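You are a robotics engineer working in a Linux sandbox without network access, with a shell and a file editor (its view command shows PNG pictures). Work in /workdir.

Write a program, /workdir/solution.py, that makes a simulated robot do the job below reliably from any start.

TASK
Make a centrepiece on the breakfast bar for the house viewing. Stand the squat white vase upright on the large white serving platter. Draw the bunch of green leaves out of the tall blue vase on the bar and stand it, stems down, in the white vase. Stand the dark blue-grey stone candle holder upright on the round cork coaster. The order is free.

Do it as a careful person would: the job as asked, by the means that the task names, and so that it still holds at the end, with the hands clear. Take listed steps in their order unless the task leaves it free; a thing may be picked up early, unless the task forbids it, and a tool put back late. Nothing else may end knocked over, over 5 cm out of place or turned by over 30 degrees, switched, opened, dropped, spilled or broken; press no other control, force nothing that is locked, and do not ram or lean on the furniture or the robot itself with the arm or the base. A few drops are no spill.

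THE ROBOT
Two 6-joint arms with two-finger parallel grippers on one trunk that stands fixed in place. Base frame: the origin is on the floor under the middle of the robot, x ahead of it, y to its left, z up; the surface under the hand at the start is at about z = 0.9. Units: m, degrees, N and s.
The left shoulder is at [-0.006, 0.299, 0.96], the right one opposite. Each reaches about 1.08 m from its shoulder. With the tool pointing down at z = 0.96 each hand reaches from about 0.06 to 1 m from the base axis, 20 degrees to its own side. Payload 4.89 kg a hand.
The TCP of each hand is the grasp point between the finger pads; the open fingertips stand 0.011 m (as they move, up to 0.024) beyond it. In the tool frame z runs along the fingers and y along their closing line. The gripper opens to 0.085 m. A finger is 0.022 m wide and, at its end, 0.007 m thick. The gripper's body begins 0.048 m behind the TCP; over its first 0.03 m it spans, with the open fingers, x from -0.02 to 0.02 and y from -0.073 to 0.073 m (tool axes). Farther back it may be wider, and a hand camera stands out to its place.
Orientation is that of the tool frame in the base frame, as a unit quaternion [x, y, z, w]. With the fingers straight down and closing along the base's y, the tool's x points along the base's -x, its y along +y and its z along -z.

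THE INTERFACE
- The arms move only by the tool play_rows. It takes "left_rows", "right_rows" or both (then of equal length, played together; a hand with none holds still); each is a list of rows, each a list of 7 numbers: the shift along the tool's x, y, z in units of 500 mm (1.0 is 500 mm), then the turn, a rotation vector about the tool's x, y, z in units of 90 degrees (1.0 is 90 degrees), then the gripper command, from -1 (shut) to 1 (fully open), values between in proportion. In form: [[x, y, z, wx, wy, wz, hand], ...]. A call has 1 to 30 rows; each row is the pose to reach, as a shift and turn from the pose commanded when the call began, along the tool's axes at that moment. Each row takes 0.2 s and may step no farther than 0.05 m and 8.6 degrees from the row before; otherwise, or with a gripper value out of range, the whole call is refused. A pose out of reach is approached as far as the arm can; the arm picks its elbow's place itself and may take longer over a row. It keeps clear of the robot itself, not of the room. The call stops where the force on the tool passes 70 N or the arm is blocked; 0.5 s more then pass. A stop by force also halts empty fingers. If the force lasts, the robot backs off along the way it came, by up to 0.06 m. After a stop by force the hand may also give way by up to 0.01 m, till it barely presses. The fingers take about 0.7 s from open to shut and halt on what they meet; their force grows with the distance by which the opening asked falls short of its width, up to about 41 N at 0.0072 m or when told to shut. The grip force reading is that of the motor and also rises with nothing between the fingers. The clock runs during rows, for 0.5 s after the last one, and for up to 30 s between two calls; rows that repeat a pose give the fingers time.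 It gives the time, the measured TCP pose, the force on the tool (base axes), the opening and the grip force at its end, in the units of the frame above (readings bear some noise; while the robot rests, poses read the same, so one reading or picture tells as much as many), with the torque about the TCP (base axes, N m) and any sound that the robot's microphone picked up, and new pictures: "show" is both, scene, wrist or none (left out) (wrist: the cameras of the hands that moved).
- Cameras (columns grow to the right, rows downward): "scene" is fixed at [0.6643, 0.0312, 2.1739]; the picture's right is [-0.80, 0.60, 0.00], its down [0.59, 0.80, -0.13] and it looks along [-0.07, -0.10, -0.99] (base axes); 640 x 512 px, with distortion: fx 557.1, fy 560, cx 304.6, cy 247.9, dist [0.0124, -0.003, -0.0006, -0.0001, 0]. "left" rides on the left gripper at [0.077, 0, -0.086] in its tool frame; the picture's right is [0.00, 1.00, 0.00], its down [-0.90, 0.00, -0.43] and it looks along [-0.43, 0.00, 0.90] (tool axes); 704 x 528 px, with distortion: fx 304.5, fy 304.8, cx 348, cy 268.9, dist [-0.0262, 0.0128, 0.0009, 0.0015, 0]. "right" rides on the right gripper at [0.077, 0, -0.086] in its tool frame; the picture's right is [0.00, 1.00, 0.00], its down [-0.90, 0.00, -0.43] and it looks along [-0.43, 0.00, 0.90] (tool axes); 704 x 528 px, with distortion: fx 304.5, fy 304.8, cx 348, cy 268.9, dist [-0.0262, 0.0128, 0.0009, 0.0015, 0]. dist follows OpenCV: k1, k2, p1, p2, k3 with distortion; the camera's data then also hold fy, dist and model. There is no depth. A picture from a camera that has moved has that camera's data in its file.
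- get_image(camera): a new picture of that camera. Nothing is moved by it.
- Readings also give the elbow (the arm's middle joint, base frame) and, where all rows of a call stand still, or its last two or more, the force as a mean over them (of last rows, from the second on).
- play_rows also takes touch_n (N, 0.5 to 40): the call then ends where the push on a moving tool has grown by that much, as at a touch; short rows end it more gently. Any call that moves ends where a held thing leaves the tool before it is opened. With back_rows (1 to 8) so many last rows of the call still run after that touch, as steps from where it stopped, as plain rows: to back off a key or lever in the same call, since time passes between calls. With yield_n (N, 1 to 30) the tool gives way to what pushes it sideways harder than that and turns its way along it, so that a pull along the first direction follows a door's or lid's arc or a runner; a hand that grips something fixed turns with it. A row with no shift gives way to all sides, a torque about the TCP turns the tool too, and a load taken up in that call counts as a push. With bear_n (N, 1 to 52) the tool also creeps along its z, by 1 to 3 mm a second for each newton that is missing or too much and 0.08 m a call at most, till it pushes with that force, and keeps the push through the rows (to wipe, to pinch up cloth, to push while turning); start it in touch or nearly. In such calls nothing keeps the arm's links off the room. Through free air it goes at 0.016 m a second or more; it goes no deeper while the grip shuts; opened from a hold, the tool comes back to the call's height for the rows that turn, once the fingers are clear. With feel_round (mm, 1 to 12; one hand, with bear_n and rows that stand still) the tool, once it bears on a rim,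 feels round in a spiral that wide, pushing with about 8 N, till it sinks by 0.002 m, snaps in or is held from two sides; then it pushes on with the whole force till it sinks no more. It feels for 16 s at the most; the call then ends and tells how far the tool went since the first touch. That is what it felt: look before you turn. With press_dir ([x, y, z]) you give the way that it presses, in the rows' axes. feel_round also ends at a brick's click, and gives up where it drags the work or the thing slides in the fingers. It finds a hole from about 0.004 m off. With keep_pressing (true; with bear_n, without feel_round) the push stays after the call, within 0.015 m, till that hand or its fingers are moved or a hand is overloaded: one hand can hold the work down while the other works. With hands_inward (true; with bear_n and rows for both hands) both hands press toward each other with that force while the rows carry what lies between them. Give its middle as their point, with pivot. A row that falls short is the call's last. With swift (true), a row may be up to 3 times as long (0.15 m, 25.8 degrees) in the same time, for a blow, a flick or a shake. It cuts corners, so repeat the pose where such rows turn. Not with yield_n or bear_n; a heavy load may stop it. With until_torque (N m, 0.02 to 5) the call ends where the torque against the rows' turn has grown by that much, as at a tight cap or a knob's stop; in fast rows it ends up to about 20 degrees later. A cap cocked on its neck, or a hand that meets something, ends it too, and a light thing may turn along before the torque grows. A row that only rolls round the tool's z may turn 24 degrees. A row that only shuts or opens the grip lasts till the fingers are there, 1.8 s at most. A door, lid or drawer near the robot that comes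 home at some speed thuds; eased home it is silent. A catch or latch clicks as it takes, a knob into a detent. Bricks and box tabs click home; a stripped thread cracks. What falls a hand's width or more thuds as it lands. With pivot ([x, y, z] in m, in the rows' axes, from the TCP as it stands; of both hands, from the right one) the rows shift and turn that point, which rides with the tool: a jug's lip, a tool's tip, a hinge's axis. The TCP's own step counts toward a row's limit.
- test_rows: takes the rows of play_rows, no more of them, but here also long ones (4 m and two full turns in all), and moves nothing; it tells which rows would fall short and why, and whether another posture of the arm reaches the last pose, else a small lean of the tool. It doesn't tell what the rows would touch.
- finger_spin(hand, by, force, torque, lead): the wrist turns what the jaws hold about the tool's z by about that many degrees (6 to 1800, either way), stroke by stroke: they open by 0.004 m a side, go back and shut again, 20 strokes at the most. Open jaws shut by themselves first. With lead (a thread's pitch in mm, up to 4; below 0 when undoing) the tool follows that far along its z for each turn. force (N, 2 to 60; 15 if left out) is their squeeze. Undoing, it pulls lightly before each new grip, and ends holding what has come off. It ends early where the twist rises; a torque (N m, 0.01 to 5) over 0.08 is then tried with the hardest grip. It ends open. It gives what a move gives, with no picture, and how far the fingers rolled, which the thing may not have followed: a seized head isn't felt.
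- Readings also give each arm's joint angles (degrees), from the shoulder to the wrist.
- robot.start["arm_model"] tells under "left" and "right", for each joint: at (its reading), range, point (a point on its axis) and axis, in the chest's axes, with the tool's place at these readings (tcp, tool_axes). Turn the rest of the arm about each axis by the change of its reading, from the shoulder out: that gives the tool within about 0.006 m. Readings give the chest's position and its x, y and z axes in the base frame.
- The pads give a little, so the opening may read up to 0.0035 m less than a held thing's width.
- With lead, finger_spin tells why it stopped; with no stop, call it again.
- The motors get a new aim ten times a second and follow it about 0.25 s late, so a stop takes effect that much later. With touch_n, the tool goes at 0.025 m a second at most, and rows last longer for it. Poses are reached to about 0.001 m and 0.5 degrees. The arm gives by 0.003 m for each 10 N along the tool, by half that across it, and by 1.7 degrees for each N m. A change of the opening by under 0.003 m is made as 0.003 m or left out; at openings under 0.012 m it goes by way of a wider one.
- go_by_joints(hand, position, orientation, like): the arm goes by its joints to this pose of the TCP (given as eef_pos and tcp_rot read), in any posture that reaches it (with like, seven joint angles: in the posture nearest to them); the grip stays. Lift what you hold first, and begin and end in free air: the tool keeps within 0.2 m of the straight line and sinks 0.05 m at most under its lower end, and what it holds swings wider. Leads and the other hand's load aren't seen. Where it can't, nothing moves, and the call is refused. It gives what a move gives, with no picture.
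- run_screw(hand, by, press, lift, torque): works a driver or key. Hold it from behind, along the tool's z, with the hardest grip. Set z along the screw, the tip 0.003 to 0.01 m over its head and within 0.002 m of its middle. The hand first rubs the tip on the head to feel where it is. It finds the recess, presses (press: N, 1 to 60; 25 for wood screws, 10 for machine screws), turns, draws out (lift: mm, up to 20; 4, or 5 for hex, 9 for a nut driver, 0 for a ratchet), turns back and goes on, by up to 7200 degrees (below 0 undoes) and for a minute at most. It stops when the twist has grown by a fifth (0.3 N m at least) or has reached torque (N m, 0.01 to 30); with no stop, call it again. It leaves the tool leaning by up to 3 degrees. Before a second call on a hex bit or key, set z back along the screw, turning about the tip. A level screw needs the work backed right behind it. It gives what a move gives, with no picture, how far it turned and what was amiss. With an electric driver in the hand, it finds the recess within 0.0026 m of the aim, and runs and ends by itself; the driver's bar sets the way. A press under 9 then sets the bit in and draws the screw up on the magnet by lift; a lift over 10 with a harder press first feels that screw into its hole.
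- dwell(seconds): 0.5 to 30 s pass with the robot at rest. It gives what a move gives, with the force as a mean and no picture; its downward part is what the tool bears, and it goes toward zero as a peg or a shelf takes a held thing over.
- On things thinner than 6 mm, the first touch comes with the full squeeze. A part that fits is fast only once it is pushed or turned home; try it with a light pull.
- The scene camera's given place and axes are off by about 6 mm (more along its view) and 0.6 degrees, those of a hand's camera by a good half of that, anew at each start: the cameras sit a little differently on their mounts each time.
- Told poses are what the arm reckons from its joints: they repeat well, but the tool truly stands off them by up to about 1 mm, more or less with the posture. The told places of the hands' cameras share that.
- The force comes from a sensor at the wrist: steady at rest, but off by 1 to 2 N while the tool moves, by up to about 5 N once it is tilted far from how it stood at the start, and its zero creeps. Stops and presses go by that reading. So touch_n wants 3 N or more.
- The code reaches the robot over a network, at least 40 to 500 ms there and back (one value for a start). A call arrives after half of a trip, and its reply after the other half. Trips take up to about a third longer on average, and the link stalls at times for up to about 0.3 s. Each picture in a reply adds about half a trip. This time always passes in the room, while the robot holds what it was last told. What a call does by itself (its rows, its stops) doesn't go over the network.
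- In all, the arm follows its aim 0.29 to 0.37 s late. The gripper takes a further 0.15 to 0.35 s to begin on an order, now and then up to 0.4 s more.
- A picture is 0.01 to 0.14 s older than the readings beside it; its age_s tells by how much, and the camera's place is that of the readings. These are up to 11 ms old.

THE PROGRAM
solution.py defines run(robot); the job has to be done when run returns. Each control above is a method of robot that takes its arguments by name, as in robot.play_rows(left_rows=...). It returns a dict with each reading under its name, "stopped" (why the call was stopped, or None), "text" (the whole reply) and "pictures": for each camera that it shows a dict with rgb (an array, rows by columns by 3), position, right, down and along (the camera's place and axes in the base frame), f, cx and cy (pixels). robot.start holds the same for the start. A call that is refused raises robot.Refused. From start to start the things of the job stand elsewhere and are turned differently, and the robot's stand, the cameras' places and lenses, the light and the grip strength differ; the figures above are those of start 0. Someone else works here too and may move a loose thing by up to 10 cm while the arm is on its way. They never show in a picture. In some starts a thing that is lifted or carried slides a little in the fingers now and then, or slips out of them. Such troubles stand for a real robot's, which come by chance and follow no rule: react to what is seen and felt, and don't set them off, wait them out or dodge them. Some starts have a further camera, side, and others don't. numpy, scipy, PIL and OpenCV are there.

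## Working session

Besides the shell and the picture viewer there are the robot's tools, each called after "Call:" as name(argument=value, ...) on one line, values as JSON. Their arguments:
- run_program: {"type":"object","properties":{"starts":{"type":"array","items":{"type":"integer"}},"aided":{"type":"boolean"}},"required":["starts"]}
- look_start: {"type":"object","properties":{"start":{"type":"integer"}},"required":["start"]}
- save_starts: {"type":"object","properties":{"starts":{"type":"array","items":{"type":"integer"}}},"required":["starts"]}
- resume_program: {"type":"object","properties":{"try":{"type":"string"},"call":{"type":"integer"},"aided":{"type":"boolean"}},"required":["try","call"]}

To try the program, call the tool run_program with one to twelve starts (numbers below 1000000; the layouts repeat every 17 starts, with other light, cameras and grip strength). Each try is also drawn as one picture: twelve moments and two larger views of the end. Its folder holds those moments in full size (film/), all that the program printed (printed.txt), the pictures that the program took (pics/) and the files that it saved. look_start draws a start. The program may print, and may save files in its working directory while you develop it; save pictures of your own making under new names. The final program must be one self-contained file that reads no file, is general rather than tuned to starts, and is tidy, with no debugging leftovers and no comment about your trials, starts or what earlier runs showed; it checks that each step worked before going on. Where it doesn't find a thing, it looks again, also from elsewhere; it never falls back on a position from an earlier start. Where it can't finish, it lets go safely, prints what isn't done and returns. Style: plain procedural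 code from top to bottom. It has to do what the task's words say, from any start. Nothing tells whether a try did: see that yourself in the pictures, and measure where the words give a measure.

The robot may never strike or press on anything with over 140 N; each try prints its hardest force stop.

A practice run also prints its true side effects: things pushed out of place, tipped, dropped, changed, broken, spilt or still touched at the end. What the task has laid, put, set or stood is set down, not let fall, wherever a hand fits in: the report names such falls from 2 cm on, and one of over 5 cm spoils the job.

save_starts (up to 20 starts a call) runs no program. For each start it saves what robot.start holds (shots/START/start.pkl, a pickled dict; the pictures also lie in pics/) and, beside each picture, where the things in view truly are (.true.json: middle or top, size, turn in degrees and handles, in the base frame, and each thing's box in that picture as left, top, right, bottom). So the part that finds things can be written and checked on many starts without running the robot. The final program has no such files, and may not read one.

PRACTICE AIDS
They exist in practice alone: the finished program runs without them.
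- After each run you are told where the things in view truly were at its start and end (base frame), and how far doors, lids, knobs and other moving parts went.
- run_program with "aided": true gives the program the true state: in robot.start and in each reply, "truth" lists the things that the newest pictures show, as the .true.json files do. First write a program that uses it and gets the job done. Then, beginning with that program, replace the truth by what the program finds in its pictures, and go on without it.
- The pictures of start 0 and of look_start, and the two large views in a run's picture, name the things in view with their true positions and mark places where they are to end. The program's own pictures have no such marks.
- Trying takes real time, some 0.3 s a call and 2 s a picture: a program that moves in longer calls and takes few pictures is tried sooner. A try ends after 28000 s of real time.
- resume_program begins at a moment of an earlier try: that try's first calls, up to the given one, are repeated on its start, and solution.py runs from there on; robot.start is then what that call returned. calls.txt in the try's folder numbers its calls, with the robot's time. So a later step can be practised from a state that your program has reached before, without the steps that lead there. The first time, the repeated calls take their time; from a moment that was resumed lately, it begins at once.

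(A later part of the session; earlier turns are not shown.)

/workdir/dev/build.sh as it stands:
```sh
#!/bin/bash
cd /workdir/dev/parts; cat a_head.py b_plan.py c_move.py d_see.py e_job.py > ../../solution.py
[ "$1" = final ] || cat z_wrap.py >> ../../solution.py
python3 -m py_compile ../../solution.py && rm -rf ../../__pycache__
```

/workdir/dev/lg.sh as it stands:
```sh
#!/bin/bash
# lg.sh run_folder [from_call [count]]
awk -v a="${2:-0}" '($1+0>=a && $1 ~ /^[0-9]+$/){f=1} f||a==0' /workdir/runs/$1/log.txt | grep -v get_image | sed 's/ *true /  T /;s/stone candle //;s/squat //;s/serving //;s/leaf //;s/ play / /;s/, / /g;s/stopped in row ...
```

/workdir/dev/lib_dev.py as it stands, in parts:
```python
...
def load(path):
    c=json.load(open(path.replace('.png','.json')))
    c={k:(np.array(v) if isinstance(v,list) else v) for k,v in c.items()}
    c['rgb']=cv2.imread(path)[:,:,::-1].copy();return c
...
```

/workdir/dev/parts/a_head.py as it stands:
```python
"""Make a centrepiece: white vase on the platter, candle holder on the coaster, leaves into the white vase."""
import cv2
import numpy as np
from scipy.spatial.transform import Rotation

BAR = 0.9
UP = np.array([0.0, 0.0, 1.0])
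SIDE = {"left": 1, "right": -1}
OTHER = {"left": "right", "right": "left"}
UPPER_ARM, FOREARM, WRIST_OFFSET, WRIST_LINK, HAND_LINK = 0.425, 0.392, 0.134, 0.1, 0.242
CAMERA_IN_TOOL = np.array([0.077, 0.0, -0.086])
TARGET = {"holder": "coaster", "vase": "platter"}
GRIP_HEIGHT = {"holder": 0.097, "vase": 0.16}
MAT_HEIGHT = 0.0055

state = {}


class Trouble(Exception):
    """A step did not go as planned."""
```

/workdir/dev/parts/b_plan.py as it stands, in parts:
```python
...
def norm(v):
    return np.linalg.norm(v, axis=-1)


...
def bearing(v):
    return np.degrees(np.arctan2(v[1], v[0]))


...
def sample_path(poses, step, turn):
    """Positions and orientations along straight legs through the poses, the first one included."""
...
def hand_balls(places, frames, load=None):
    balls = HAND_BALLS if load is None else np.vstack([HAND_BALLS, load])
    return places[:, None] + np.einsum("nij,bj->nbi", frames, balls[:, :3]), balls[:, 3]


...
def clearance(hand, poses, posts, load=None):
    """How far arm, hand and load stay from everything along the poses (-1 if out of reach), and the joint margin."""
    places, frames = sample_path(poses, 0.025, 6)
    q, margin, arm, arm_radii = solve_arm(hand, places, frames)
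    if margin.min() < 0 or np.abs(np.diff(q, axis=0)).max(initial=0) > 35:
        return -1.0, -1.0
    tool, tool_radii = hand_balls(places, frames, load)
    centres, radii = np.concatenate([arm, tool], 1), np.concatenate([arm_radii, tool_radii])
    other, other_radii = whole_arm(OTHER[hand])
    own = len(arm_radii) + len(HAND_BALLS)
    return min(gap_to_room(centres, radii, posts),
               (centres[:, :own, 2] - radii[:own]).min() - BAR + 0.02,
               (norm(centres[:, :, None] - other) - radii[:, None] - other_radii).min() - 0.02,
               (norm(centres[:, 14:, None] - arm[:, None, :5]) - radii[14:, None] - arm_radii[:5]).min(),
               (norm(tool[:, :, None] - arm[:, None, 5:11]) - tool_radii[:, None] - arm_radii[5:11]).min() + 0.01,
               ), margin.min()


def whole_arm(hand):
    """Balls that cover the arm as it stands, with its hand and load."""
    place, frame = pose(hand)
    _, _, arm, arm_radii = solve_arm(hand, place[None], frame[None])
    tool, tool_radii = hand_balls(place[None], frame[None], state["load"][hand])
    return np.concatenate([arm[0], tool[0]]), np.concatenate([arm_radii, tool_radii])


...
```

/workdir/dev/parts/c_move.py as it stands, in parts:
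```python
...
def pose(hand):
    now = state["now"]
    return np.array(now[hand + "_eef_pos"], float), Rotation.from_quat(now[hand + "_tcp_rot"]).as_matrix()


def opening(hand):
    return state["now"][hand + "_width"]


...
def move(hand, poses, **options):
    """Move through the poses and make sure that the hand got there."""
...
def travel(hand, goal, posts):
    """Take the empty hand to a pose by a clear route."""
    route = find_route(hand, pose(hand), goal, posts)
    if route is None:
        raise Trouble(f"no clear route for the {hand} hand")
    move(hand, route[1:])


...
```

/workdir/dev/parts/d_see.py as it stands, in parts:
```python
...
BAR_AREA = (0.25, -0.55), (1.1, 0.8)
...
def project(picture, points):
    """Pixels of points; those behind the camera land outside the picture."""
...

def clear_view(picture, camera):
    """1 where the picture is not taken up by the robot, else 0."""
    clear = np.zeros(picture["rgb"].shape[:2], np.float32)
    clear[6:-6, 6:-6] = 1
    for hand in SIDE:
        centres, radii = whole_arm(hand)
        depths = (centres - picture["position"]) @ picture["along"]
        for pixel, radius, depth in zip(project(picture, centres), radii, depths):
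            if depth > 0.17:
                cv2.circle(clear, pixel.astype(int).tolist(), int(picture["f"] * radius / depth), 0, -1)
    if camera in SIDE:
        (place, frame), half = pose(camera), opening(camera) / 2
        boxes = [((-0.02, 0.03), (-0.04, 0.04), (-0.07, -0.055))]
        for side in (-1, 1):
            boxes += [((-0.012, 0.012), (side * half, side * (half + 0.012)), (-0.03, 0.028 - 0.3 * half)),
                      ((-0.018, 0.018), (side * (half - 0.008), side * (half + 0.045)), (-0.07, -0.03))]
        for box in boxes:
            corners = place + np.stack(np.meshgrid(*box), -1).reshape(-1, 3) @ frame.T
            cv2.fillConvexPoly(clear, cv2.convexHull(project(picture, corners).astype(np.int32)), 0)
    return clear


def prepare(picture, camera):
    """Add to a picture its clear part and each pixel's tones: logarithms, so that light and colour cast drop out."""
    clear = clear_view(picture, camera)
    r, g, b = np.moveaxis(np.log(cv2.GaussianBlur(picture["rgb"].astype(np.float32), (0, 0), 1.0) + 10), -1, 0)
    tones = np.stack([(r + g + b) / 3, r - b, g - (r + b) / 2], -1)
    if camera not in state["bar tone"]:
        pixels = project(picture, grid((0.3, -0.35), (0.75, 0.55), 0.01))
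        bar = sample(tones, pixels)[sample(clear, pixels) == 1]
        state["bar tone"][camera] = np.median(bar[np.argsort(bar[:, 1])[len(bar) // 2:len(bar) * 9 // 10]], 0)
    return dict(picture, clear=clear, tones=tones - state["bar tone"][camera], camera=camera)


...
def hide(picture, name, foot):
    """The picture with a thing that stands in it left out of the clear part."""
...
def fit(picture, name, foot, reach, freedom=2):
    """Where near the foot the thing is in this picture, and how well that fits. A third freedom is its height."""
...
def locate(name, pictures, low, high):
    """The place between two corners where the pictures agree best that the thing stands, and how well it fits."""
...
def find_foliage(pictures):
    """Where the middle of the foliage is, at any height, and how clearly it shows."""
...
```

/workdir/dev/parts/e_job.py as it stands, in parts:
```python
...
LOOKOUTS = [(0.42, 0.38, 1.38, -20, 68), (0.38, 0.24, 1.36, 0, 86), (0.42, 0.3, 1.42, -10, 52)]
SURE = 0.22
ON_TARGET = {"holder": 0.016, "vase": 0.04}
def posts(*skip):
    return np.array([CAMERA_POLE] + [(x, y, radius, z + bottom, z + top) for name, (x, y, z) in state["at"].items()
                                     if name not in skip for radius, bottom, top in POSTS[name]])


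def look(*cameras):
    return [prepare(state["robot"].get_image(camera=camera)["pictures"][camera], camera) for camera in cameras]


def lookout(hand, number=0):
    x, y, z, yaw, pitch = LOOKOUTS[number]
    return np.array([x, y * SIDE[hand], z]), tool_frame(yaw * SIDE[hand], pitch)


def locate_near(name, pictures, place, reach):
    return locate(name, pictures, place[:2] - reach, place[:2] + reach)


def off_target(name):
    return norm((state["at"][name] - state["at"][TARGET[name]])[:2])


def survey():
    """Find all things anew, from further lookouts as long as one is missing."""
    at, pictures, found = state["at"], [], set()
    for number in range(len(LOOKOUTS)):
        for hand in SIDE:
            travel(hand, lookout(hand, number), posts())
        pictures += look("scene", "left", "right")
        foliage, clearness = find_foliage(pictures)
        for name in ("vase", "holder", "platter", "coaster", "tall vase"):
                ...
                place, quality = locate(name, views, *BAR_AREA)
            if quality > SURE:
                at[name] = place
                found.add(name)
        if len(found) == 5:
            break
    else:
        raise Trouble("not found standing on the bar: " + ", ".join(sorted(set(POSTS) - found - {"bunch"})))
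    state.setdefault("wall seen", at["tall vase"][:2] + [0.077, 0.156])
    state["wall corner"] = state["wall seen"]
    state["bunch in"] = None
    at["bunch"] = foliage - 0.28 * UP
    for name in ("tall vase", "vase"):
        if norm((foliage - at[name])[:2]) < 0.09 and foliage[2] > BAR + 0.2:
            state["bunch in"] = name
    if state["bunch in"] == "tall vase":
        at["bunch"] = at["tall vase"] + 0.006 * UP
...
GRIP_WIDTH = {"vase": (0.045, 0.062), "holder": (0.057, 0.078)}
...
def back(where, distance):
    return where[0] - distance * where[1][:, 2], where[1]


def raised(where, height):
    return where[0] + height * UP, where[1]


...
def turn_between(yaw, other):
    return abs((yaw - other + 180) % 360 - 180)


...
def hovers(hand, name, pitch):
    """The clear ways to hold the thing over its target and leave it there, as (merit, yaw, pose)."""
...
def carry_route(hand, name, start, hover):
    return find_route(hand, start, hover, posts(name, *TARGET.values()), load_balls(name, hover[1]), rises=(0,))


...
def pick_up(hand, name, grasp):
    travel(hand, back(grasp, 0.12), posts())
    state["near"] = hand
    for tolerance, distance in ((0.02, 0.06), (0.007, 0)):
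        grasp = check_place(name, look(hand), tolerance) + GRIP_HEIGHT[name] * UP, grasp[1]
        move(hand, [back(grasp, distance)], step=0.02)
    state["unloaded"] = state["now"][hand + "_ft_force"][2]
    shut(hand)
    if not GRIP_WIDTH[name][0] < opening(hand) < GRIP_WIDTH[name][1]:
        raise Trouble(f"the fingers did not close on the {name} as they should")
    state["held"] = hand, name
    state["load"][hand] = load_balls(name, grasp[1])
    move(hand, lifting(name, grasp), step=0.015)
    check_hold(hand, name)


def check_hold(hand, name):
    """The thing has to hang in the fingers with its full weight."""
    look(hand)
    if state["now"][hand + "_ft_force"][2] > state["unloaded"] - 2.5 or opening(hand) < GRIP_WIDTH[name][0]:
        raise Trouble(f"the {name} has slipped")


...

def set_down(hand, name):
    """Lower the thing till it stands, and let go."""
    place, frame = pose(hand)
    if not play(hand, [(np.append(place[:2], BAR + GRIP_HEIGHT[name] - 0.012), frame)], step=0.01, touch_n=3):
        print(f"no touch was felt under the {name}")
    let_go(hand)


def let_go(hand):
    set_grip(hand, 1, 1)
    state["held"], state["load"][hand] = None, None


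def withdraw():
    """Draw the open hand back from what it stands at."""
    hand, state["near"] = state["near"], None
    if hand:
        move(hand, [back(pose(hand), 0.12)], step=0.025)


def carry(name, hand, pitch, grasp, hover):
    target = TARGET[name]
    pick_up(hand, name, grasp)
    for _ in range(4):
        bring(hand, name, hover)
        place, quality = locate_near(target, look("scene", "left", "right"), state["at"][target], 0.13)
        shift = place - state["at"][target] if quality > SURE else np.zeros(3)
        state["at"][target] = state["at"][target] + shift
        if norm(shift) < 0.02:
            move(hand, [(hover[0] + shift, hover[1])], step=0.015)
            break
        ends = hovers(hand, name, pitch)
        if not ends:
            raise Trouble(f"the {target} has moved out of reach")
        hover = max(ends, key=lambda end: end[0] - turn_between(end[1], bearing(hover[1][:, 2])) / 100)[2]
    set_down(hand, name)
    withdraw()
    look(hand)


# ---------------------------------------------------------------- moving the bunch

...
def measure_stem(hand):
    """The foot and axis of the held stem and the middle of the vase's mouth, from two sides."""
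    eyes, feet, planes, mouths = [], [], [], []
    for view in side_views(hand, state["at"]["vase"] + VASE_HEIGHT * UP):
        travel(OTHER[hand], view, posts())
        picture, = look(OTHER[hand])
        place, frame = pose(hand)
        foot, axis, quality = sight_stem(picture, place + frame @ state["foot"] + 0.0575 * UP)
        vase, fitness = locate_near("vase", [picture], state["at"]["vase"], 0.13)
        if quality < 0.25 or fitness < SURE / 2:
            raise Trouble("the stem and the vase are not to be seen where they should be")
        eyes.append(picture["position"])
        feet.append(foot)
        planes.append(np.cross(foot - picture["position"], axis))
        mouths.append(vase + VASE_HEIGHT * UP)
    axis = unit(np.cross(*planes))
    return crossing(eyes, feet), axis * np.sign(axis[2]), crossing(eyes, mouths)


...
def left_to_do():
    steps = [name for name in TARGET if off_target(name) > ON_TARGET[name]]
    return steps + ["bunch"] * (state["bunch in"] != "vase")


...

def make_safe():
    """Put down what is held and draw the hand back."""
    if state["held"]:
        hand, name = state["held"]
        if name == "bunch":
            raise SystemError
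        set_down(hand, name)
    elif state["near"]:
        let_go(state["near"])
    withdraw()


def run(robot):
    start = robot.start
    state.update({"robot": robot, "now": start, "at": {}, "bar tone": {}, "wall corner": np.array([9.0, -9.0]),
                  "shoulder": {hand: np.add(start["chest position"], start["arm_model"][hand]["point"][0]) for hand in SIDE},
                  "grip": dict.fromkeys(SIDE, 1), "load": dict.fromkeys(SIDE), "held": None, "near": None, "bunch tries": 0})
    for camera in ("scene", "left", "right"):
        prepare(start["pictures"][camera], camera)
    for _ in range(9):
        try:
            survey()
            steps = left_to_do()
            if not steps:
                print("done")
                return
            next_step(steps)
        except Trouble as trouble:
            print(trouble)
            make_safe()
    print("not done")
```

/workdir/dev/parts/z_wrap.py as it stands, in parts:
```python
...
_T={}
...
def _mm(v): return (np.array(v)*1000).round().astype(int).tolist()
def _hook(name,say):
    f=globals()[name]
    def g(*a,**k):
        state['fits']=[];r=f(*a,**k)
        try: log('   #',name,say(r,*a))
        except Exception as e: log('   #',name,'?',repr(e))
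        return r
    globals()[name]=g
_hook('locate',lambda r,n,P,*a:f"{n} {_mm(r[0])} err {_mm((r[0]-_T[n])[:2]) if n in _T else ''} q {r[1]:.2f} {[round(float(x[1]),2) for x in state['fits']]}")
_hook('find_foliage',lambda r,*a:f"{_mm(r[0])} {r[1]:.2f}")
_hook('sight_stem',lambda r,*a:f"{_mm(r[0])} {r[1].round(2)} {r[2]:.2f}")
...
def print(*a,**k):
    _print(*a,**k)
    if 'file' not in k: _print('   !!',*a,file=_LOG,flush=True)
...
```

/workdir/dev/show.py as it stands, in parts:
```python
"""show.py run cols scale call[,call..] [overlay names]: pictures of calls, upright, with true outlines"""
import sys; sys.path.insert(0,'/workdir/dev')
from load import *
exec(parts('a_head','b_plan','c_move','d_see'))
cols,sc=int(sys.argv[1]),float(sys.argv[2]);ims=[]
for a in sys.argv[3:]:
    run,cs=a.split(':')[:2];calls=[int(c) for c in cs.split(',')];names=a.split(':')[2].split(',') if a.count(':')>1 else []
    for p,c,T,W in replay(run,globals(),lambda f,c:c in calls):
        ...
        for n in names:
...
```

```bash
cd /workdir; python3 - <<'E'
p='dev/parts/e_job.py';s=open(p).read()
a=s.index('def survey():');b=s.index('    state.setdefault("wall seen"')
s=s[:a]+'''def find_again(name, pictures, found, foliage):
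    """Look for a thing all over the bar; one that is partly covered counts when it shows faintly where it was."""
    at = state["at"]
    if name == "tall vase":
        place, quality = locate_near(name, pictures, at.get(name, foliage), 0.04)
    else:
        for thing in found & set(TARGET):
            pictures = [hide(picture, thing, at[thing]) for picture in pictures]
        place, quality = locate(name, pictures, *BAR_AREA)
        if quality < SURE and name in at:
            place, quality = locate_near(name, pictures, at[name], 0.03)
            quality *= 2
    if quality > SURE:
        at[name] = place
        found.add(name)


def survey():
    """Find all things anew, from further lookouts as long as one is missing."""
    at, pictures, found = state["at"], state.pop("close look", []), set()
    names = ("vase", "holder", "platter", "coaster", "tall vase")
    for number in range(len(LOOKOUTS)):
        for hand in SIDE:
            travel(hand, lookout(hand, number), posts())
        pictures += look("scene", "left", "right")
        foliage, clearness = find_foliage(pictures[-3:])
        for name in names:
            if name not in found:
                find_again(name, pictures, found, foliage)
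        if found == set(names):
            break
    else:
        raise Trouble("not found standing on the bar: " + ", ".join(name for name in names if name not in found))
'''+s[b:]
s=s.replace('SURE = 0.22','SURE = 0.3')
a=s.index('def check_hold');b=s.index('def set_down')
s=s[:a]+'''def held_foot(hand):
    place, frame = pose(hand)
    return place + frame @ state["foot"]


def check_hold(hand, name):
    """The thing has to hang in the fingers with its full weight. Notes where it hangs, and returns the picture."""
    picture, = look(hand)
    foot, quality = fit(picture, name, held_foot(hand), 0.007, freedom=3)
    if quality > SURE / 2:
        state["foot"] = (foot - pose(hand)[0]) @ pose(hand)[1]
    if state["now"][hand + "_ft_force"][2] > state["unloaded"] - 2.5 or opening(hand) < GRIP_WIDTH[name][0]:
        raise Trouble(f"the {name} has slipped")
    return picture


def bring(hand, name, hover):
    """Carry the thing low over the bar in short legs, making up for how far it has slid. Returns the last picture."""
    start = np.append(pose(hand)[0][:2], hover[0][2]), pose(hand)[1]
    route = carry_route(hand, name, start, hover)
    if route is None:
        raise Trouble(f"no clear route for the {name}")
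    for leg in list(zip(*sample_path(route, 0.12, 30)))[1:]:
        slid = pose(hand)[0][2] - held_foot(hand)[2] - GRIP_HEIGHT[name]
        move(hand, [raised(leg, max(0, slid - 0.005))], step=0.025, turn=5)
        picture = check_hold(hand, name)
    return picture


'''+s[b:]
s=s.replace('''    state["held"] = hand, name
''','''    state["held"], state["foot"] = (hand, name), -GRIP_HEIGHT[name] * UP @ grasp[1]
''')
a=s.index('def carry(name');b=s.index('# ---------------------------------------------------------------- moving the bunch')
s=s[:a]+'''def carry(name, hand, pitch, grasp, hover):
    at, target = state["at"], TARGET[name]
    pick_up(hand, name, grasp)
    for _ in range(4):
        pictures = [bring(hand, name, hover)] + look("scene", OTHER[hand])
        foot = held_foot(hand)
        place, quality = locate_near(target, [hide(picture, name, foot) for picture in pictures], at[target], 0.13)
        if quality > (SURE if norm(place - at[target]) > 0.02 else SURE / 4):
            at[target] = place
        if norm((at[target] - hover[0])[:2]) < 0.025:
            move(hand, [(pose(hand)[0] + (at[target] - foot) * [1, 1, 0], hover[1])], step=0.015)
            break
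        ends = hovers(hand, name, pitch)
        if not ends:
            raise Trouble(f"the {target} has moved out of reach")
        hover = max(ends, key=lambda end: end[0] - turn_between(end[1], bearing(hover[1][:, 2])) / 100)[2]
    set_down(hand, name)
    withdraw()


'''+s[b:]
s=s.replace('''        print(f"no touch was felt under the {name}")
''','''        print(f"no touch was felt under the {name}")
    state["at"][name] = np.append(held_foot(hand)[:2], BAR)
''')
s=s.replace('''        move(hand, [back(pose(hand), 0.12)], step=0.025)
''','''        move(hand, [back(pose(hand), 0.12)], step=0.025)
        state["close look"] = look(hand)
''')
s=s.replace('''    steps = [name for name in TARGET if off_target(name) > ON_TARGET[name]]
''','''    """The steps that are still open. What was seen close up to stand well may be measured more roughly later on."""
    steps = [name for name in TARGET if off_target(name) > ON_TARGET[name] + 0.012 * (name in state["placed"])]
    state["placed"] = set(TARGET) - set(steps)
''')
s=s.replace('"bunch tries": 0}','"bunch tries": 0, "placed": set()}')
s=s.replace('for _ in range(9):','for _ in range(6):')
open(p,'w').write(s)
p='dev/parts/z_wrap.py';s=open(p).read()
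s=s.replace("_hook('find_foliage'","""_hook('check_hold',lambda r,h,n:f"foot {_mm(held_foot(h))} err {_mm(held_foot(h)+[0,0,0.062 if n=='holder' else 0.088]-_T[n]) if n in _T else ''}")
_hook('find_foliage'""")
open(p,'w').write(s)
E
dev/build.sh
```

```text
(no output)
```

Call:
run_program(starts=[0,1], aided=true)

```text
start 0: the program ran to its end; ended at 216 s after 117 calls; force stops 0; side effects: leaf bunch is still touched; picture: runs/014_start0/film.png
truly, at the start (base frame, m): stone candle holder middle [0.684, -0.322, 0.962], turned -68.0 degrees; coaster middle [0.418, 0.405, 0.903], turned -119.0 degrees; squat vase middle [0.924, -0.093, 0.988], turned 112.0 degrees; serving platter middle [0.677, -0.057, 0.912], turned -94.0 degrees; leaf bunch middle [0.75, -0.37, 1.092], turned -90.0 degrees; tealight middle [0.56, 0.24, 0.908], turned -90.0 degrees
truly, at the end (base frame, m): stone candle holder middle [0.419, 0.409, 0.968], turned 27.0 degrees; coaster middle [0.419, 0.405, 0.903], turned -119.0 degrees; squat vase middle [0.674, -0.049, 0.993], turned 128.0 degrees; serving platter middle [0.677, -0.057, 0.912], turned -94.0 degrees; leaf bunch middle [0.689, -0.043, 1.318], turned -101.0 degrees; tealight middle [0.56, 0.24, 0.908], turned -90.0 degrees; mug middle [0.72, 0.33, 0.947], turned -120.0 degrees
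the right hand was stopped: stopped in row 7 (right hand): the held thing left the tool; the commanded pose is now the measured one
the left hand was stopped: stopped in row 7 (left hand): the held thing left the tool; the commanded pose is now the measured one
the stem and the vase are not to be seen where they should be
CRASH

start 1: the program ran to its end; ended at 127 s after 88 calls; force stops 0; side effects: leaf bunch is still touched; picture: runs/014_start1/film.png
truly, at the start (base frame, m): stone candle holder middle [0.684, -0.272, 0.962], turned -68.0 degrees; coaster middle [0.392, 0.504, 0.903], turned 117.0 degrees; squat vase middle [0.65, -0.015, 0.988], turned -15.0 degrees; serving platter middle [0.377, 0.021, 0.912], turned -65.0 degrees; leaf bunch middle [0.75, -0.32, 1.092], turned -90.0 degrees; white vase top [0.65, -0.015, 0.906], turned -15.0 degrees
truly, at the end (base frame, m): stone candle holder middle [0.394, 0.501, 0.968], turned 26.0 degrees; coaster middle [0.392, 0.505, 0.903], turned 117.0 degrees; squat vase middle [0.374, 0.02, 0.993], turned -15.0 degrees; serving platter middle [0.377, 0.021, 0.912], turned -65.0 degrees; leaf bunch middle [0.377, 0.033, 1.311], turned -78.0 degrees; tealight middle [0.56, 0.29, 0.908], turned -90.0 degrees; mug middle [0.72, 0.38, 0.947], turned -120.0 degrees
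the stem and the vase are not to be seen where they should be
CRASH
```

```bash
cd /workdir; dev/lg.sh 014_start0 6 400 | grep -v 'T tea\|locate [tpc].* q [01]\.[5-9]\|foliage' | cut -c1-125 | head -150
```

```text
6 14.3 right 12 [0.611 -0.2564 1.0703] F [-0.2 -0.1 -2.3] w 0.0851 0.0   
  T tall vase [0.758 -0.381 1.013] -90.0 0 0.9
   # locate holder [678 -317 900] err [-6 5] q 0.46 [0.46]
8 16.7 right 5 [0.6417 -0.2864 1.0331] F [0.3 -0.1 -2.7] w 0.0851 0.2   
   # locate holder [677 -316 900] err [-7 6] q 0.44 [0.44]
10 19.2 right 5 [0.6763 -0.3159 0.9966] F [-0.1 0.1 -2.3] w 0.0851 0.1   
11 21.1 right 2 [0.6763 -0.3155 0.9966] F [0.4 1.0 -2.1] w 0.0673 41.0   
12 22.2 right 1 [0.6763 -0.3155 0.9966] F [0.0 1.0 -2.3] w 0.0673 40.8   
13 24.6 right 7 [0.6389 -0.2848 1.0397] F [0.2 -0.3 -8.6] w 0.0673 40.0   
  T holder [0.647 -0.291 1.005] -68.0 0 0.943
   # check_hold foot [640 -289 940] err [-7 2 -3]
15 27.1 right 6 [0.6116 -0.1975 1.0394] F [-0.5 -0.3 -8.6] w 0.067 39.7   
  T holder [0.621 -0.203 1.004] -55.0 1 0.942
   # check_hold foot [615 -200 943] err [-6 3 1]
17 29.7 right 6 [0.5834 -0.1118 1.0398] F [0.4 -0.8 -8.7] w 0.067 39.7   
  T holder [0.594 -0.115 1.005] -43.0 1 0.942
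   # check_hold foot [589 -115 942] err [-5 0 -1]
19 32.2 right 6 [0.5562 -0.0248 1.0404] F [-0.1 -0.5 -8.9] w 0.067 39.3   
  T holder [0.567 -0.026 1.005] -32.0 1 0.942
   # check_hold foot [557 -26 941] err [-10 0 -2]
21 34.8 right 6 [0.5275 0.0619 1.04] F [0.2 -0.8 -8.8] w 0.067 39.7   
  T holder [0.539 0.063 1.005] -21.0 1 0.942
   # check_hold foot [532 62 944] err [-7 -1 1]
23 37.3 right 6 [0.5011 0.1484 1.0393] F [0.1 -0.6 -8.4] w 0.067 39.4   
  T holder [0.512 0.151 1.004] -10.0 1 0.941
   # check_hold foot [505 149 940] err [-7 -2 -2]
25 40.8 right 6 [0.4719 0.2339 1.0407] F [-0.2 -0.3 -8.5] w 0.0662 38.9   
  T holder [0.482 0.24 1.005] 5.0 2 0.942
  T holder [0.482 0.239 1.005] 5.0 2 0.942
   # check_hold foot [478 238 943] err [-4 -1 0]
27 44.4 right 6 [0.4455 0.3224 1.0394] F [-0.1 0.0 -8.2] w 0.0662 39.4   
  T holder [0.455 0.33 1.004] 16.0 2 0.941
   # check_hold foot [450 325 941] err [-5 -5 -1]
29 47.1 right 6 [0.4178 0.4079 1.0397] F [-0.3 -0.4 -7.6] w 0.0662 38.9   
  T holder [0.425 0.417 1.004] 27.0 2 0.941
   # check_hold foot [422 413 938] err [-3 -4 -4]
   # locate coaster [415 404 900] err [-3 -1] q 0.20 [0.09 0.11 0.0]
33 49.7 right 2 [0.4115 0.3993 1.0406] F [-0.2 -0.1 -7.9] w 0.0662 38.6   
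  T holder [0.419 0.408 1.005] 27.0 2 0.941
34 52.5 right 8 [0.4118 0.3992 1.0046] F [-0.2 -0.4 -5.9] w 0.0662 39.0  touch STOP touch
  T holder [0.419 0.408 0.969] 27.0 1 0.906
35 54.2 right 2 [0.4118 0.3992 1.0046] F [-0.4 0.0 -1.6] w 0.0851 0.2   
  T holder [0.419 0.409 0.968] 27.0 0 0.906
  T coaster [0.419 0.405 0.903] -119.0 0 0.9
36 56.5 right 7 [0.3504 0.3252 1.0763] F [0.0 0.4 -1.9] w 0.0851 0.0   
38 58.3 left 2 [0.4203 0.3801 1.3798] F [0.5 0.6 0.7] w 0.0851 0.1   
39 63.6 right 22 [0.4215 -0.3804 1.3788] F [-0.6 0.6 -1.3] w 0.0851 0.1   
   # locate vase [923 -85 900] err [-1 8] q 0.86 [0.0 0.5 0.22 0.14]
   # locate holder [419 409 906] err [0 0] q 1.22 [0.36 0.37 0.4 0.08]
   # plan_carry vase 7.0 right p45 y-20 y-20
43 74.4 right 17 [0.8424 -0.0563 1.1423] F [0.2 0.1 -2.1] w 0.0851 0.0   
   # locate vase [918 -91 900] err [-6 2] q 0.22 [0.22]
45 76.9 right 5 [0.878 -0.0765 1.1033] F [-0.4 0.2 -2.0] w 0.0851 0.1   
   # locate vase [918 -91 900] err [-6 2] q 0.18 [0.18]
47 79.5 right 6 [0.9188 -0.0907 1.06] F [-0.2 0.2 -2.0] w 0.0851 0.0   
48 82.2 right 2 [0.9186 -0.0908 1.0599] F [-0.4 0.4 -2.2] w 0.0548 40.5   
49 83.3 right 1 [0.9186 -0.0908 1.0599] F [-0.3 0.0 -2.2] w 0.0548 40.3   
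50 85.8 right 7 [0.8712 -0.0735 1.1029] F [0.2 -0.3 -2.6] w 0.0 1.8   STOP the held thing left the tool
  T vase [0.894 -0.078 0.988] 114.0 0 0.9
   !! the right hand was stopped: STOP the held thing left the tool
51 87.5 right 8 [0.8711 -0.0737 1.0932] F [0.2 -0.6 -2.4] w 0.0 33.0  touch STOP touch
52 89.6 right 2 [0.8712 -0.0734 1.0938] F [-0.1 0.1 -2.9] w 0.0851 0.0   
  T vase [0.892 -0.077 0.988] 128.0 0 0.9
53 91.9 right 7 [0.7915 -0.0443 1.179] F [-0.1 -0.2 -2.6] w 0.0851 0.2   
  T vase [0.892 -0.076 0.988] 130.0 0 0.9
55 93.7 left 2 [0.4202 0.3801 1.3798] F [1.3 0.3 0.6] w 0.0851 0.0   
56 98.0 right 16 [0.4206 -0.3801 1.3811] F [-0.2 0.4 -1.3] w 0.0851 0.0   
   # locate vase [888 -71 900] err [-4 5] q 1.16 [0.24 0.51 0.26 0.15]
   # locate holder [421 409 905] err [2 0] q 0.83 [0.0 0.37 0.39 0.07]
   # locate coaster [420 408 900] err [1 3] q 0.44 [0.0 0.21 0.14 0.09]
   # plan_carry vase 7.0 left p45 y-60 y-60
60 110.2 left 18 [0.8445 0.0011 1.1447] F [2.0 1.3 1.0] w 0.0851 0.0   
   # locate vase [891 -79 900] err [-1 -3] q 0.35 [0.35]
62 112.8 left 6 [0.8704 -0.0423 1.1026] F [2.6 1.7 1.3] w 0.0851 0.1   
   # locate vase [892 -79 900] err [0 -3] q 0.35 [0.35]
64 115.5 left 6 [0.8919 -0.0791 1.0599] F [1.9 1.7 0.0] w 0.0851 0.0   
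65 118.2 left 2 [0.8922 -0.0787 1.06] F [2.6 1.8 0.8] w 0.0551 40.3   
66 119.3 left 1 [0.8922 -0.0787 1.06] F [2.4 2.1 0.4] w 0.0551 40.6   
67 121.6 left 7 [0.8672 -0.0358 1.1034] F [2.0 0.9 0.1] w 0.0 14.0   STOP the held thing left the tool
  T vase [0.88 -0.055 0.988] 130.0 0 0.9
   !! the left hand was stopped: STOP the held thing left the tool
68 123.2 left 8 [0.8671 -0.036 1.0934] F [2.0 0.6 1.0] w 0.0 31.0  touch STOP touch
69 125.5 left 2 [0.8671 -0.0361 1.0937] F [1.8 1.3 0.6] w 0.0851 0.1   
  T vase [0.875 -0.039 0.988] 128.0 0 0.9
70 127.9 left 7 [0.8239 0.0377 1.1786] F [2.4 0.7 0.4] w 0.0851 0.0   
72 132.6 left 17 [0.4206 0.3794 1.381] F [1.0 0.3 0.1] w 0.0851 0.2   
73 133.9 right 2 [0.4205 -0.3801 1.3799] F [-0.6 0.3 -1.3] w 0.0851 0.0   
   # locate vase [874 -38 900] err [-1 1] q 1.37 [0.4 0.51 0.28 0.17]
   # locate holder [421 409 906] err [2 0] q 0.87 [0.0 0.38 0.43 0.07]
   # locate coaster [419 408 900] err [0 3] q 0.42 [0.0 0.21 0.13 0.08]
   # plan_carry vase 7.0 left p45 y-70 y-70
77 146.0 left 17 [0.8438 0.0433 1.1413] F [2.0 0.8 1.1] w 0.0851 0.0   
   # locate vase [874 -41 900] err [-1 -2] q 0.41 [0.41]
79 148.6 left 6 [0.8592 -0.0015 1.1033] F [2.3 1.0 0.7] w 0.0851 0.0   
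   # locate vase [875 -41 900] err [0 -2] q 0.35 [0.35]
81 151.2 left 6 [0.8749 -0.0411 1.0601] F [1.2 2.0 1.6] w 0.0851 0.0   
82 153.9 left 2 [0.8748 -0.041 1.0603] F [0.9 2.2 1.8] w 0.0548 40.4   
  T vase [0.875 -0.038 0.988] 128.0 0 0.9
83 155.1 left 1 [0.8748 -0.041 1.0603] F [1.0 1.8 1.6] w 0.0548 41.1   
84 157.4 left 7 [0.8581 0.0055 1.1031] F [1.8 0.8 -3.8] w 0.0548 40.8   
  T vase [0.858 0.008 1.031] 128.0 0 0.942
   # check_hold foot [858 6 943] err [0 -2 0]
86 160.0 left 6 [0.7656 -0.0245 1.1027] F [2.0 0.8 -3.6] w 0.0548 40.1   
  T vase [0.766 -0.022 1.031] 128.0 0 0.942
  T vase [0.766 -0.022 1.03] 128.0 0 0.942
   # check_hold foot [766 -24 943] err [0 -2 1]
88 162.5 left 6 [0.6754 -0.0537 1.1031] F [1.7 1.8 -4.2] w 0.0548 40.7   
  T vase [0.676 -0.051 1.031] 128.0 1 0.942
  T vase [0.676 -0.051 1.031] 127.0 1 0.942
   # check_hold foot [675 -53 943] err [-1 -2 0]
  T vase [0.676 -0.051 1.031] 128.0 1 0.942
92 165.0 left 1 [0.673 -0.0523 1.103] F [1.9 1.7 -3.8] w 0.0548 41.0   
  T vase [0.674 -0.05 1.031] 128.0 0 0.942
93 167.8 left 8 [0.6726 -0.0519 1.0651] F [1.7 1.4 -1.5] w 0.0548 40.2  touch STOP touch
  T vase [0.674 -0.049 0.993] 128.0 0 0.905
94 169.7 left 2 [0.6726 -0.052 1.0651] F [1.3 1.5 0.3] w 0.0851 0.0   
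95 172.1 left 7 [0.6437 0.0282 1.15] F [1.6 1.4 0.6] w 0.0851 0.1   
97 176.2 left 14 [0.4201 0.3796 1.3805] F [0.6 0.5 0.4] w 0.0851 0.0   
98 177.6 right 2 [0.4206 -0.3801 1.3799] F [-0.4 0.6 -1.0] w 0.0851 0.1   
   # locate vase [673 -48 906] err [-1 1] q 1.10 [0.33 0.25 0.27 0.24]
   # locate holder [421 409 906] err [2 0] q 0.84 [0.0 0.37 0.4 0.07]
   # locate coaster [420 408 900] err [1 3] q 0.42 [0.0 0.21 0.14 0.08]
102 189.4 right 12 [0.5685 -0.3963 1.1405] F [0.0 -0.5 -3.7] w 0.0851 0.0   
106 192.9 right 6 [0.6633 -0.3874 1.1401] F [-0.1 -0.7 -4.1] w 0.0851 0.0   
107 197.0 right 9 [0.7359 -0.3817 1.1406] F [-0.8 -1.7 -3.7] w 0.0855 0.1  touch STOP touch
  T bunch [0.759 -0.37 1.093] -89.0 2 0.905
  T tall vase [0.759 -0.38 1.014] -90.0 1 0.9
108 200.2 right 2 [0.7344 -0.3818 1.1396] F [-6.3 -0.4 -3.9] w 0.0585 37.5   
  T bunch [0.758 -0.374 1.104] -95.0 5 0.91
  T tall vase [0.758 -0.381 1.013] -90.0 0 0.9
109 201.4 right 1 [0.7345 -0.3817 1.1396] F [-6.0 -0.8 -4.2] w 0.0585 37.1   
110 205.7 right 17 [0.7179 -0.3838 1.4101] F [0.0 -0.2 -4.9] w 0.0585 37.3   
  T bunch [0.741 -0.376 1.374] -95.0 5 1.18
112 210.7 right 18 [0.668 -0.0479 1.3546] F [-0.1 -0.4 -4.7] w 0.0585 35.2   
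  T bunch [0.689 -0.043 1.318] -101.0 9 1.119
113 214.2 left 12 [0.5667 0.0784 1.2152] F [2.7 1.2 0.5] w 0.0851 0.1   
   # sight_stem [663 -56 1164] [0.1  0.08 0.99] 0.24
   # locate vase [675 -51 905] err [1 -2] q 0.33 [0.33]
   !! the stem and the vase are not to be seen where they should be
Traceback (most recent call last):
  File "solution.py" line 927 in run
    next_step(steps)
    ~~~~~~~~~^^^^^^^
  File "solution.py" line 896 in next_step
    stand_bunch()
    ~~~~~~~~~~~^^
  File "solution.py" line 854 in stand_bunch
    foot axis mouth = measure_stem(hand)
                        ~~~~~~~~~~~~^^^^^^
  File "solution.py" line 964 in g
```

```bash
cd /workdir; grep -A3 sight_stem runs/014_start1/log.txt; tail -8 runs/014_start1/log.txt | head -3; python3 dev/show.py 2 1 014_start0:114,117 014_start1:85,88
```

```text
   # sight_stem [358, 35, 1141] [ 0.09 -0.11  0.99] 0.14
   # locate vase [378, 24, 906] err [4, 4] q 0.42 [0.42]
   !! the stem and the vase are not to be seen where they should be
Traceback (most recent call last):
SystemError
```

View /workdir/dev/m.png

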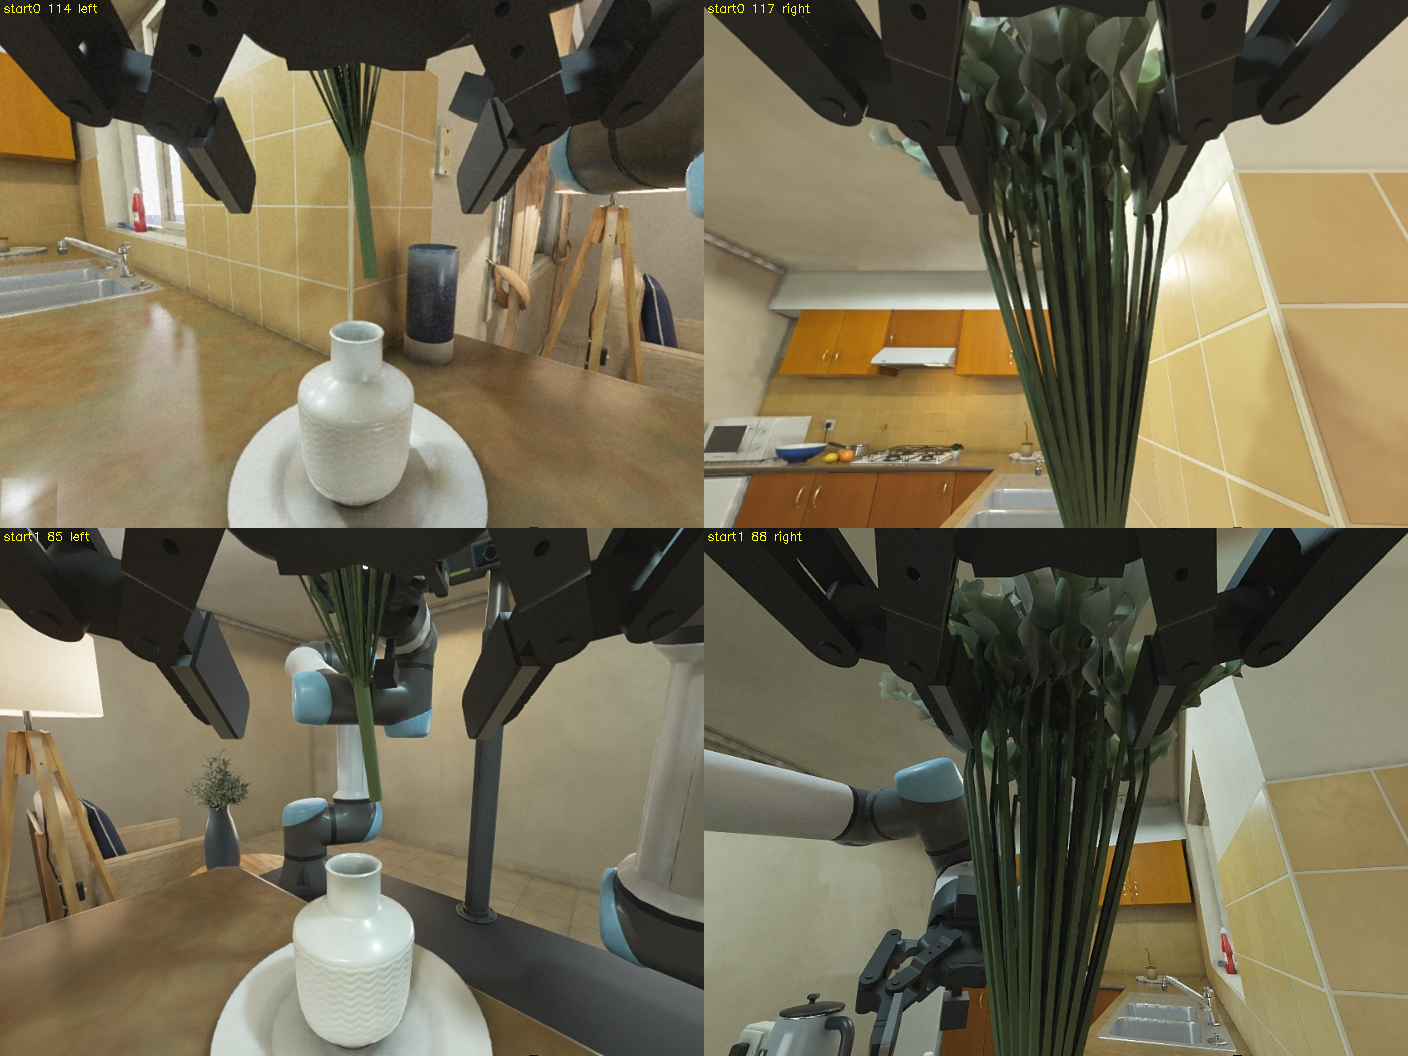

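```bash
cd /workdir; python3 - <<'E'
p='dev/parts/d_see.py';s=open(p).read()
a=s.index('def clear_view');b=s.index('    r, g, b = np.moveaxis')
s=s[:a]+'''def past_fingers(picture, camera):
    """1 where the picture is not taken up by the camera's own gripper, else 0."""
    clear = np.zeros(picture["rgb"].shape[:2], np.float32)
    clear[6:-6, 6:-6] = 1
    if camera in SIDE:
        (place, frame), half = pose(camera), opening(camera) / 2
        boxes = [((-0.02, 0.03), (-0.04, 0.04), (-0.07, -0.055))]
        for side in (-1, 1):
            boxes += [((-0.012, 0.012), (side * half, side * (half + 0.012)), (-0.03, 0.028 - 0.3 * half)),
                      ((-0.018, 0.018), (side * (half - 0.008), side * (half + 0.045)), (-0.07, -0.03))]
        for box in boxes:
            corners = place + np.stack(np.meshgrid(*box), -1).reshape(-1, 3) @ frame.T
            cv2.fillConvexPoly(clear, cv2.convexHull(project(picture, corners).astype(np.int32)), 0)
    return clear


def past_arms(picture):
    """1 where the picture is not taken up by an arm, else 0."""
    clear = np.ones(picture["rgb"].shape[:2], np.float32)
    for hand in SIDE:
        centres, radii = whole_arm(hand)
        depths = (centres - picture["position"]) @ picture["along"]
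        for pixel, radius, depth in zip(project(picture, centres), radii, depths):
            if depth > 0.17:
                cv2.circle(clear, pixel.astype(int).tolist(), int(picture["f"] * radius / depth), 0, -1)
    return clear


def prepare(picture, camera, arms_in_front=True):
    """Add to a picture its clear part and each pixel's tones: logarithms, so that light and colour cast drop out."""
    clear = past_fingers(picture, camera) * (past_arms(picture) if arms_in_front else 1)
'''+s[b:]
open(p,'w').write(s)
p='dev/parts/b_plan.py';s=open(p).read()
s=s.replace('''def whole_arm(hand):
    """Balls that cover the arm as it stands, with its hand and load."""''','''def whole_arm(hand, load=None):
    """Balls that cover the arm as it stands, with its hand and load."""''')
s=s.replace('hand_balls(place[None], frame[None], state["load"][hand])','hand_balls(place[None], frame[None], load)')
s=s.replace('whole_arm(OTHER[hand])','whole_arm(OTHER[hand], state["load"][OTHER[hand]])')
open(p,'w').write(s)
p='dev/parts/e_job.py';s=open(p).read()
s=s.replace('''def look(*cameras):
    return [prepare(state["robot"].get_image(camera=camera)["pictures"][camera], camera) for camera in cameras]''','''def look(*cameras, **options):
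    return [prepare(state["robot"].get_image(camera=camera)["pictures"][camera], camera, **options) for camera in cameras]''')
s=s.replace('picture, = look(OTHER[hand])','picture, = look(OTHER[hand], arms_in_front=False)')
a=s.index('def make_safe');b=s.index('def run(')
s=s[:a]+'''def make_safe():
    """Put down what is held and draw the hand back."""
    if state["held"]:
        hand, name = state["held"]
        if name == "bunch":
            raise SystemError
        if opening(hand) < 0.02:
            withdraw()
            let_go(hand)
        else:
            set_down(hand, name)
    elif state["near"]:
        let_go(state["near"])
    withdraw()


'''+s[b:]
open(p,'w').write(s)
E
dev/build.sh; cat runs/014_start1/calls.txt | sed -n 70,80p | cut -c1-150
```

```text
70 96.2 s get_image
71 96.3 s get_image
72 96.5 s get_image
73 101.9 s play_rows
74 101.9 s get_image
75 102.0 s get_image
76 102.1 s get_image
77 104.2 s play_rows
78 107.8 s play_rows
79 110.0 s play_rows
80 110.9 s play_rows
```

Call:
run_program(starts=[1,2], aided=true)

```text
start 1: the program ran to its end; ended at 174 s after 117 calls; force stops 0; side effects: none; picture: runs/015_start1/film.png
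truly, at the start (base frame, m): stone candle holder middle [0.684, -0.272, 0.962], turned -68.0 degrees; coaster middle [0.392, 0.504, 0.903], turned 117.0 degrees; squat vase middle [0.65, -0.015, 0.988], turned -15.0 degrees; serving platter middle [0.377, 0.021, 0.912], turned -65.0 degrees; leaf bunch middle [0.75, -0.32, 1.092], turned -90.0 degrees; white vase top [0.65, -0.015, 0.906], turned -15.0 degrees
truly, at the end (base frame, m): stone candle holder middle [0.393, 0.499, 0.968], turned 29.0 degrees; coaster middle [0.392, 0.505, 0.903], turned 117.0 degrees; squat vase middle [0.372, 0.017, 0.993], turned -14.0 degrees; serving platter middle [0.377, 0.021, 0.912], turned -65.0 degrees; leaf bunch middle [0.368, 0.026, 1.105], turned -77.0 degrees
done

start 2: the program ran to its end; ended at 166 s after 109 calls; force stops 0; side effects: none; picture: runs/015_start2/film.png
truly, at the start (base frame, m): stone candle holder middle [0.734, -0.272, 0.962], turned -68.0 degrees; coaster middle [0.555, 0.416, 0.903], turned 24.0 degrees; squat vase middle [0.771, -0.095, 0.988], turned -40.0 degrees; serving platter middle [0.49, -0.07, 0.912], turned -156.0 degrees; leaf bunch middle [0.8, -0.32, 1.092], turned -90.0 degrees; white vase top [0.771, -0.095, 0.906], turned -40.0 degrees
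truly, at the end (base frame, m): stone candle holder middle [0.556, 0.414, 0.968], turned -16.0 degrees; coaster middle [0.555, 0.416, 0.903], turned 24.0 degrees; squat vase middle [0.487, -0.065, 0.993], turned -40.0 degrees; serving platter middle [0.49, -0.07, 0.912], turned -156.0 degrees; leaf bunch middle [0.481, -0.056, 1.104], turned -85.0 degrees
truly, parts that move: kettle switch turns from 0 (shut) to 14 (open) degrees: 0 at the start, 0 to 0 on the way, 0 at the end
done
```

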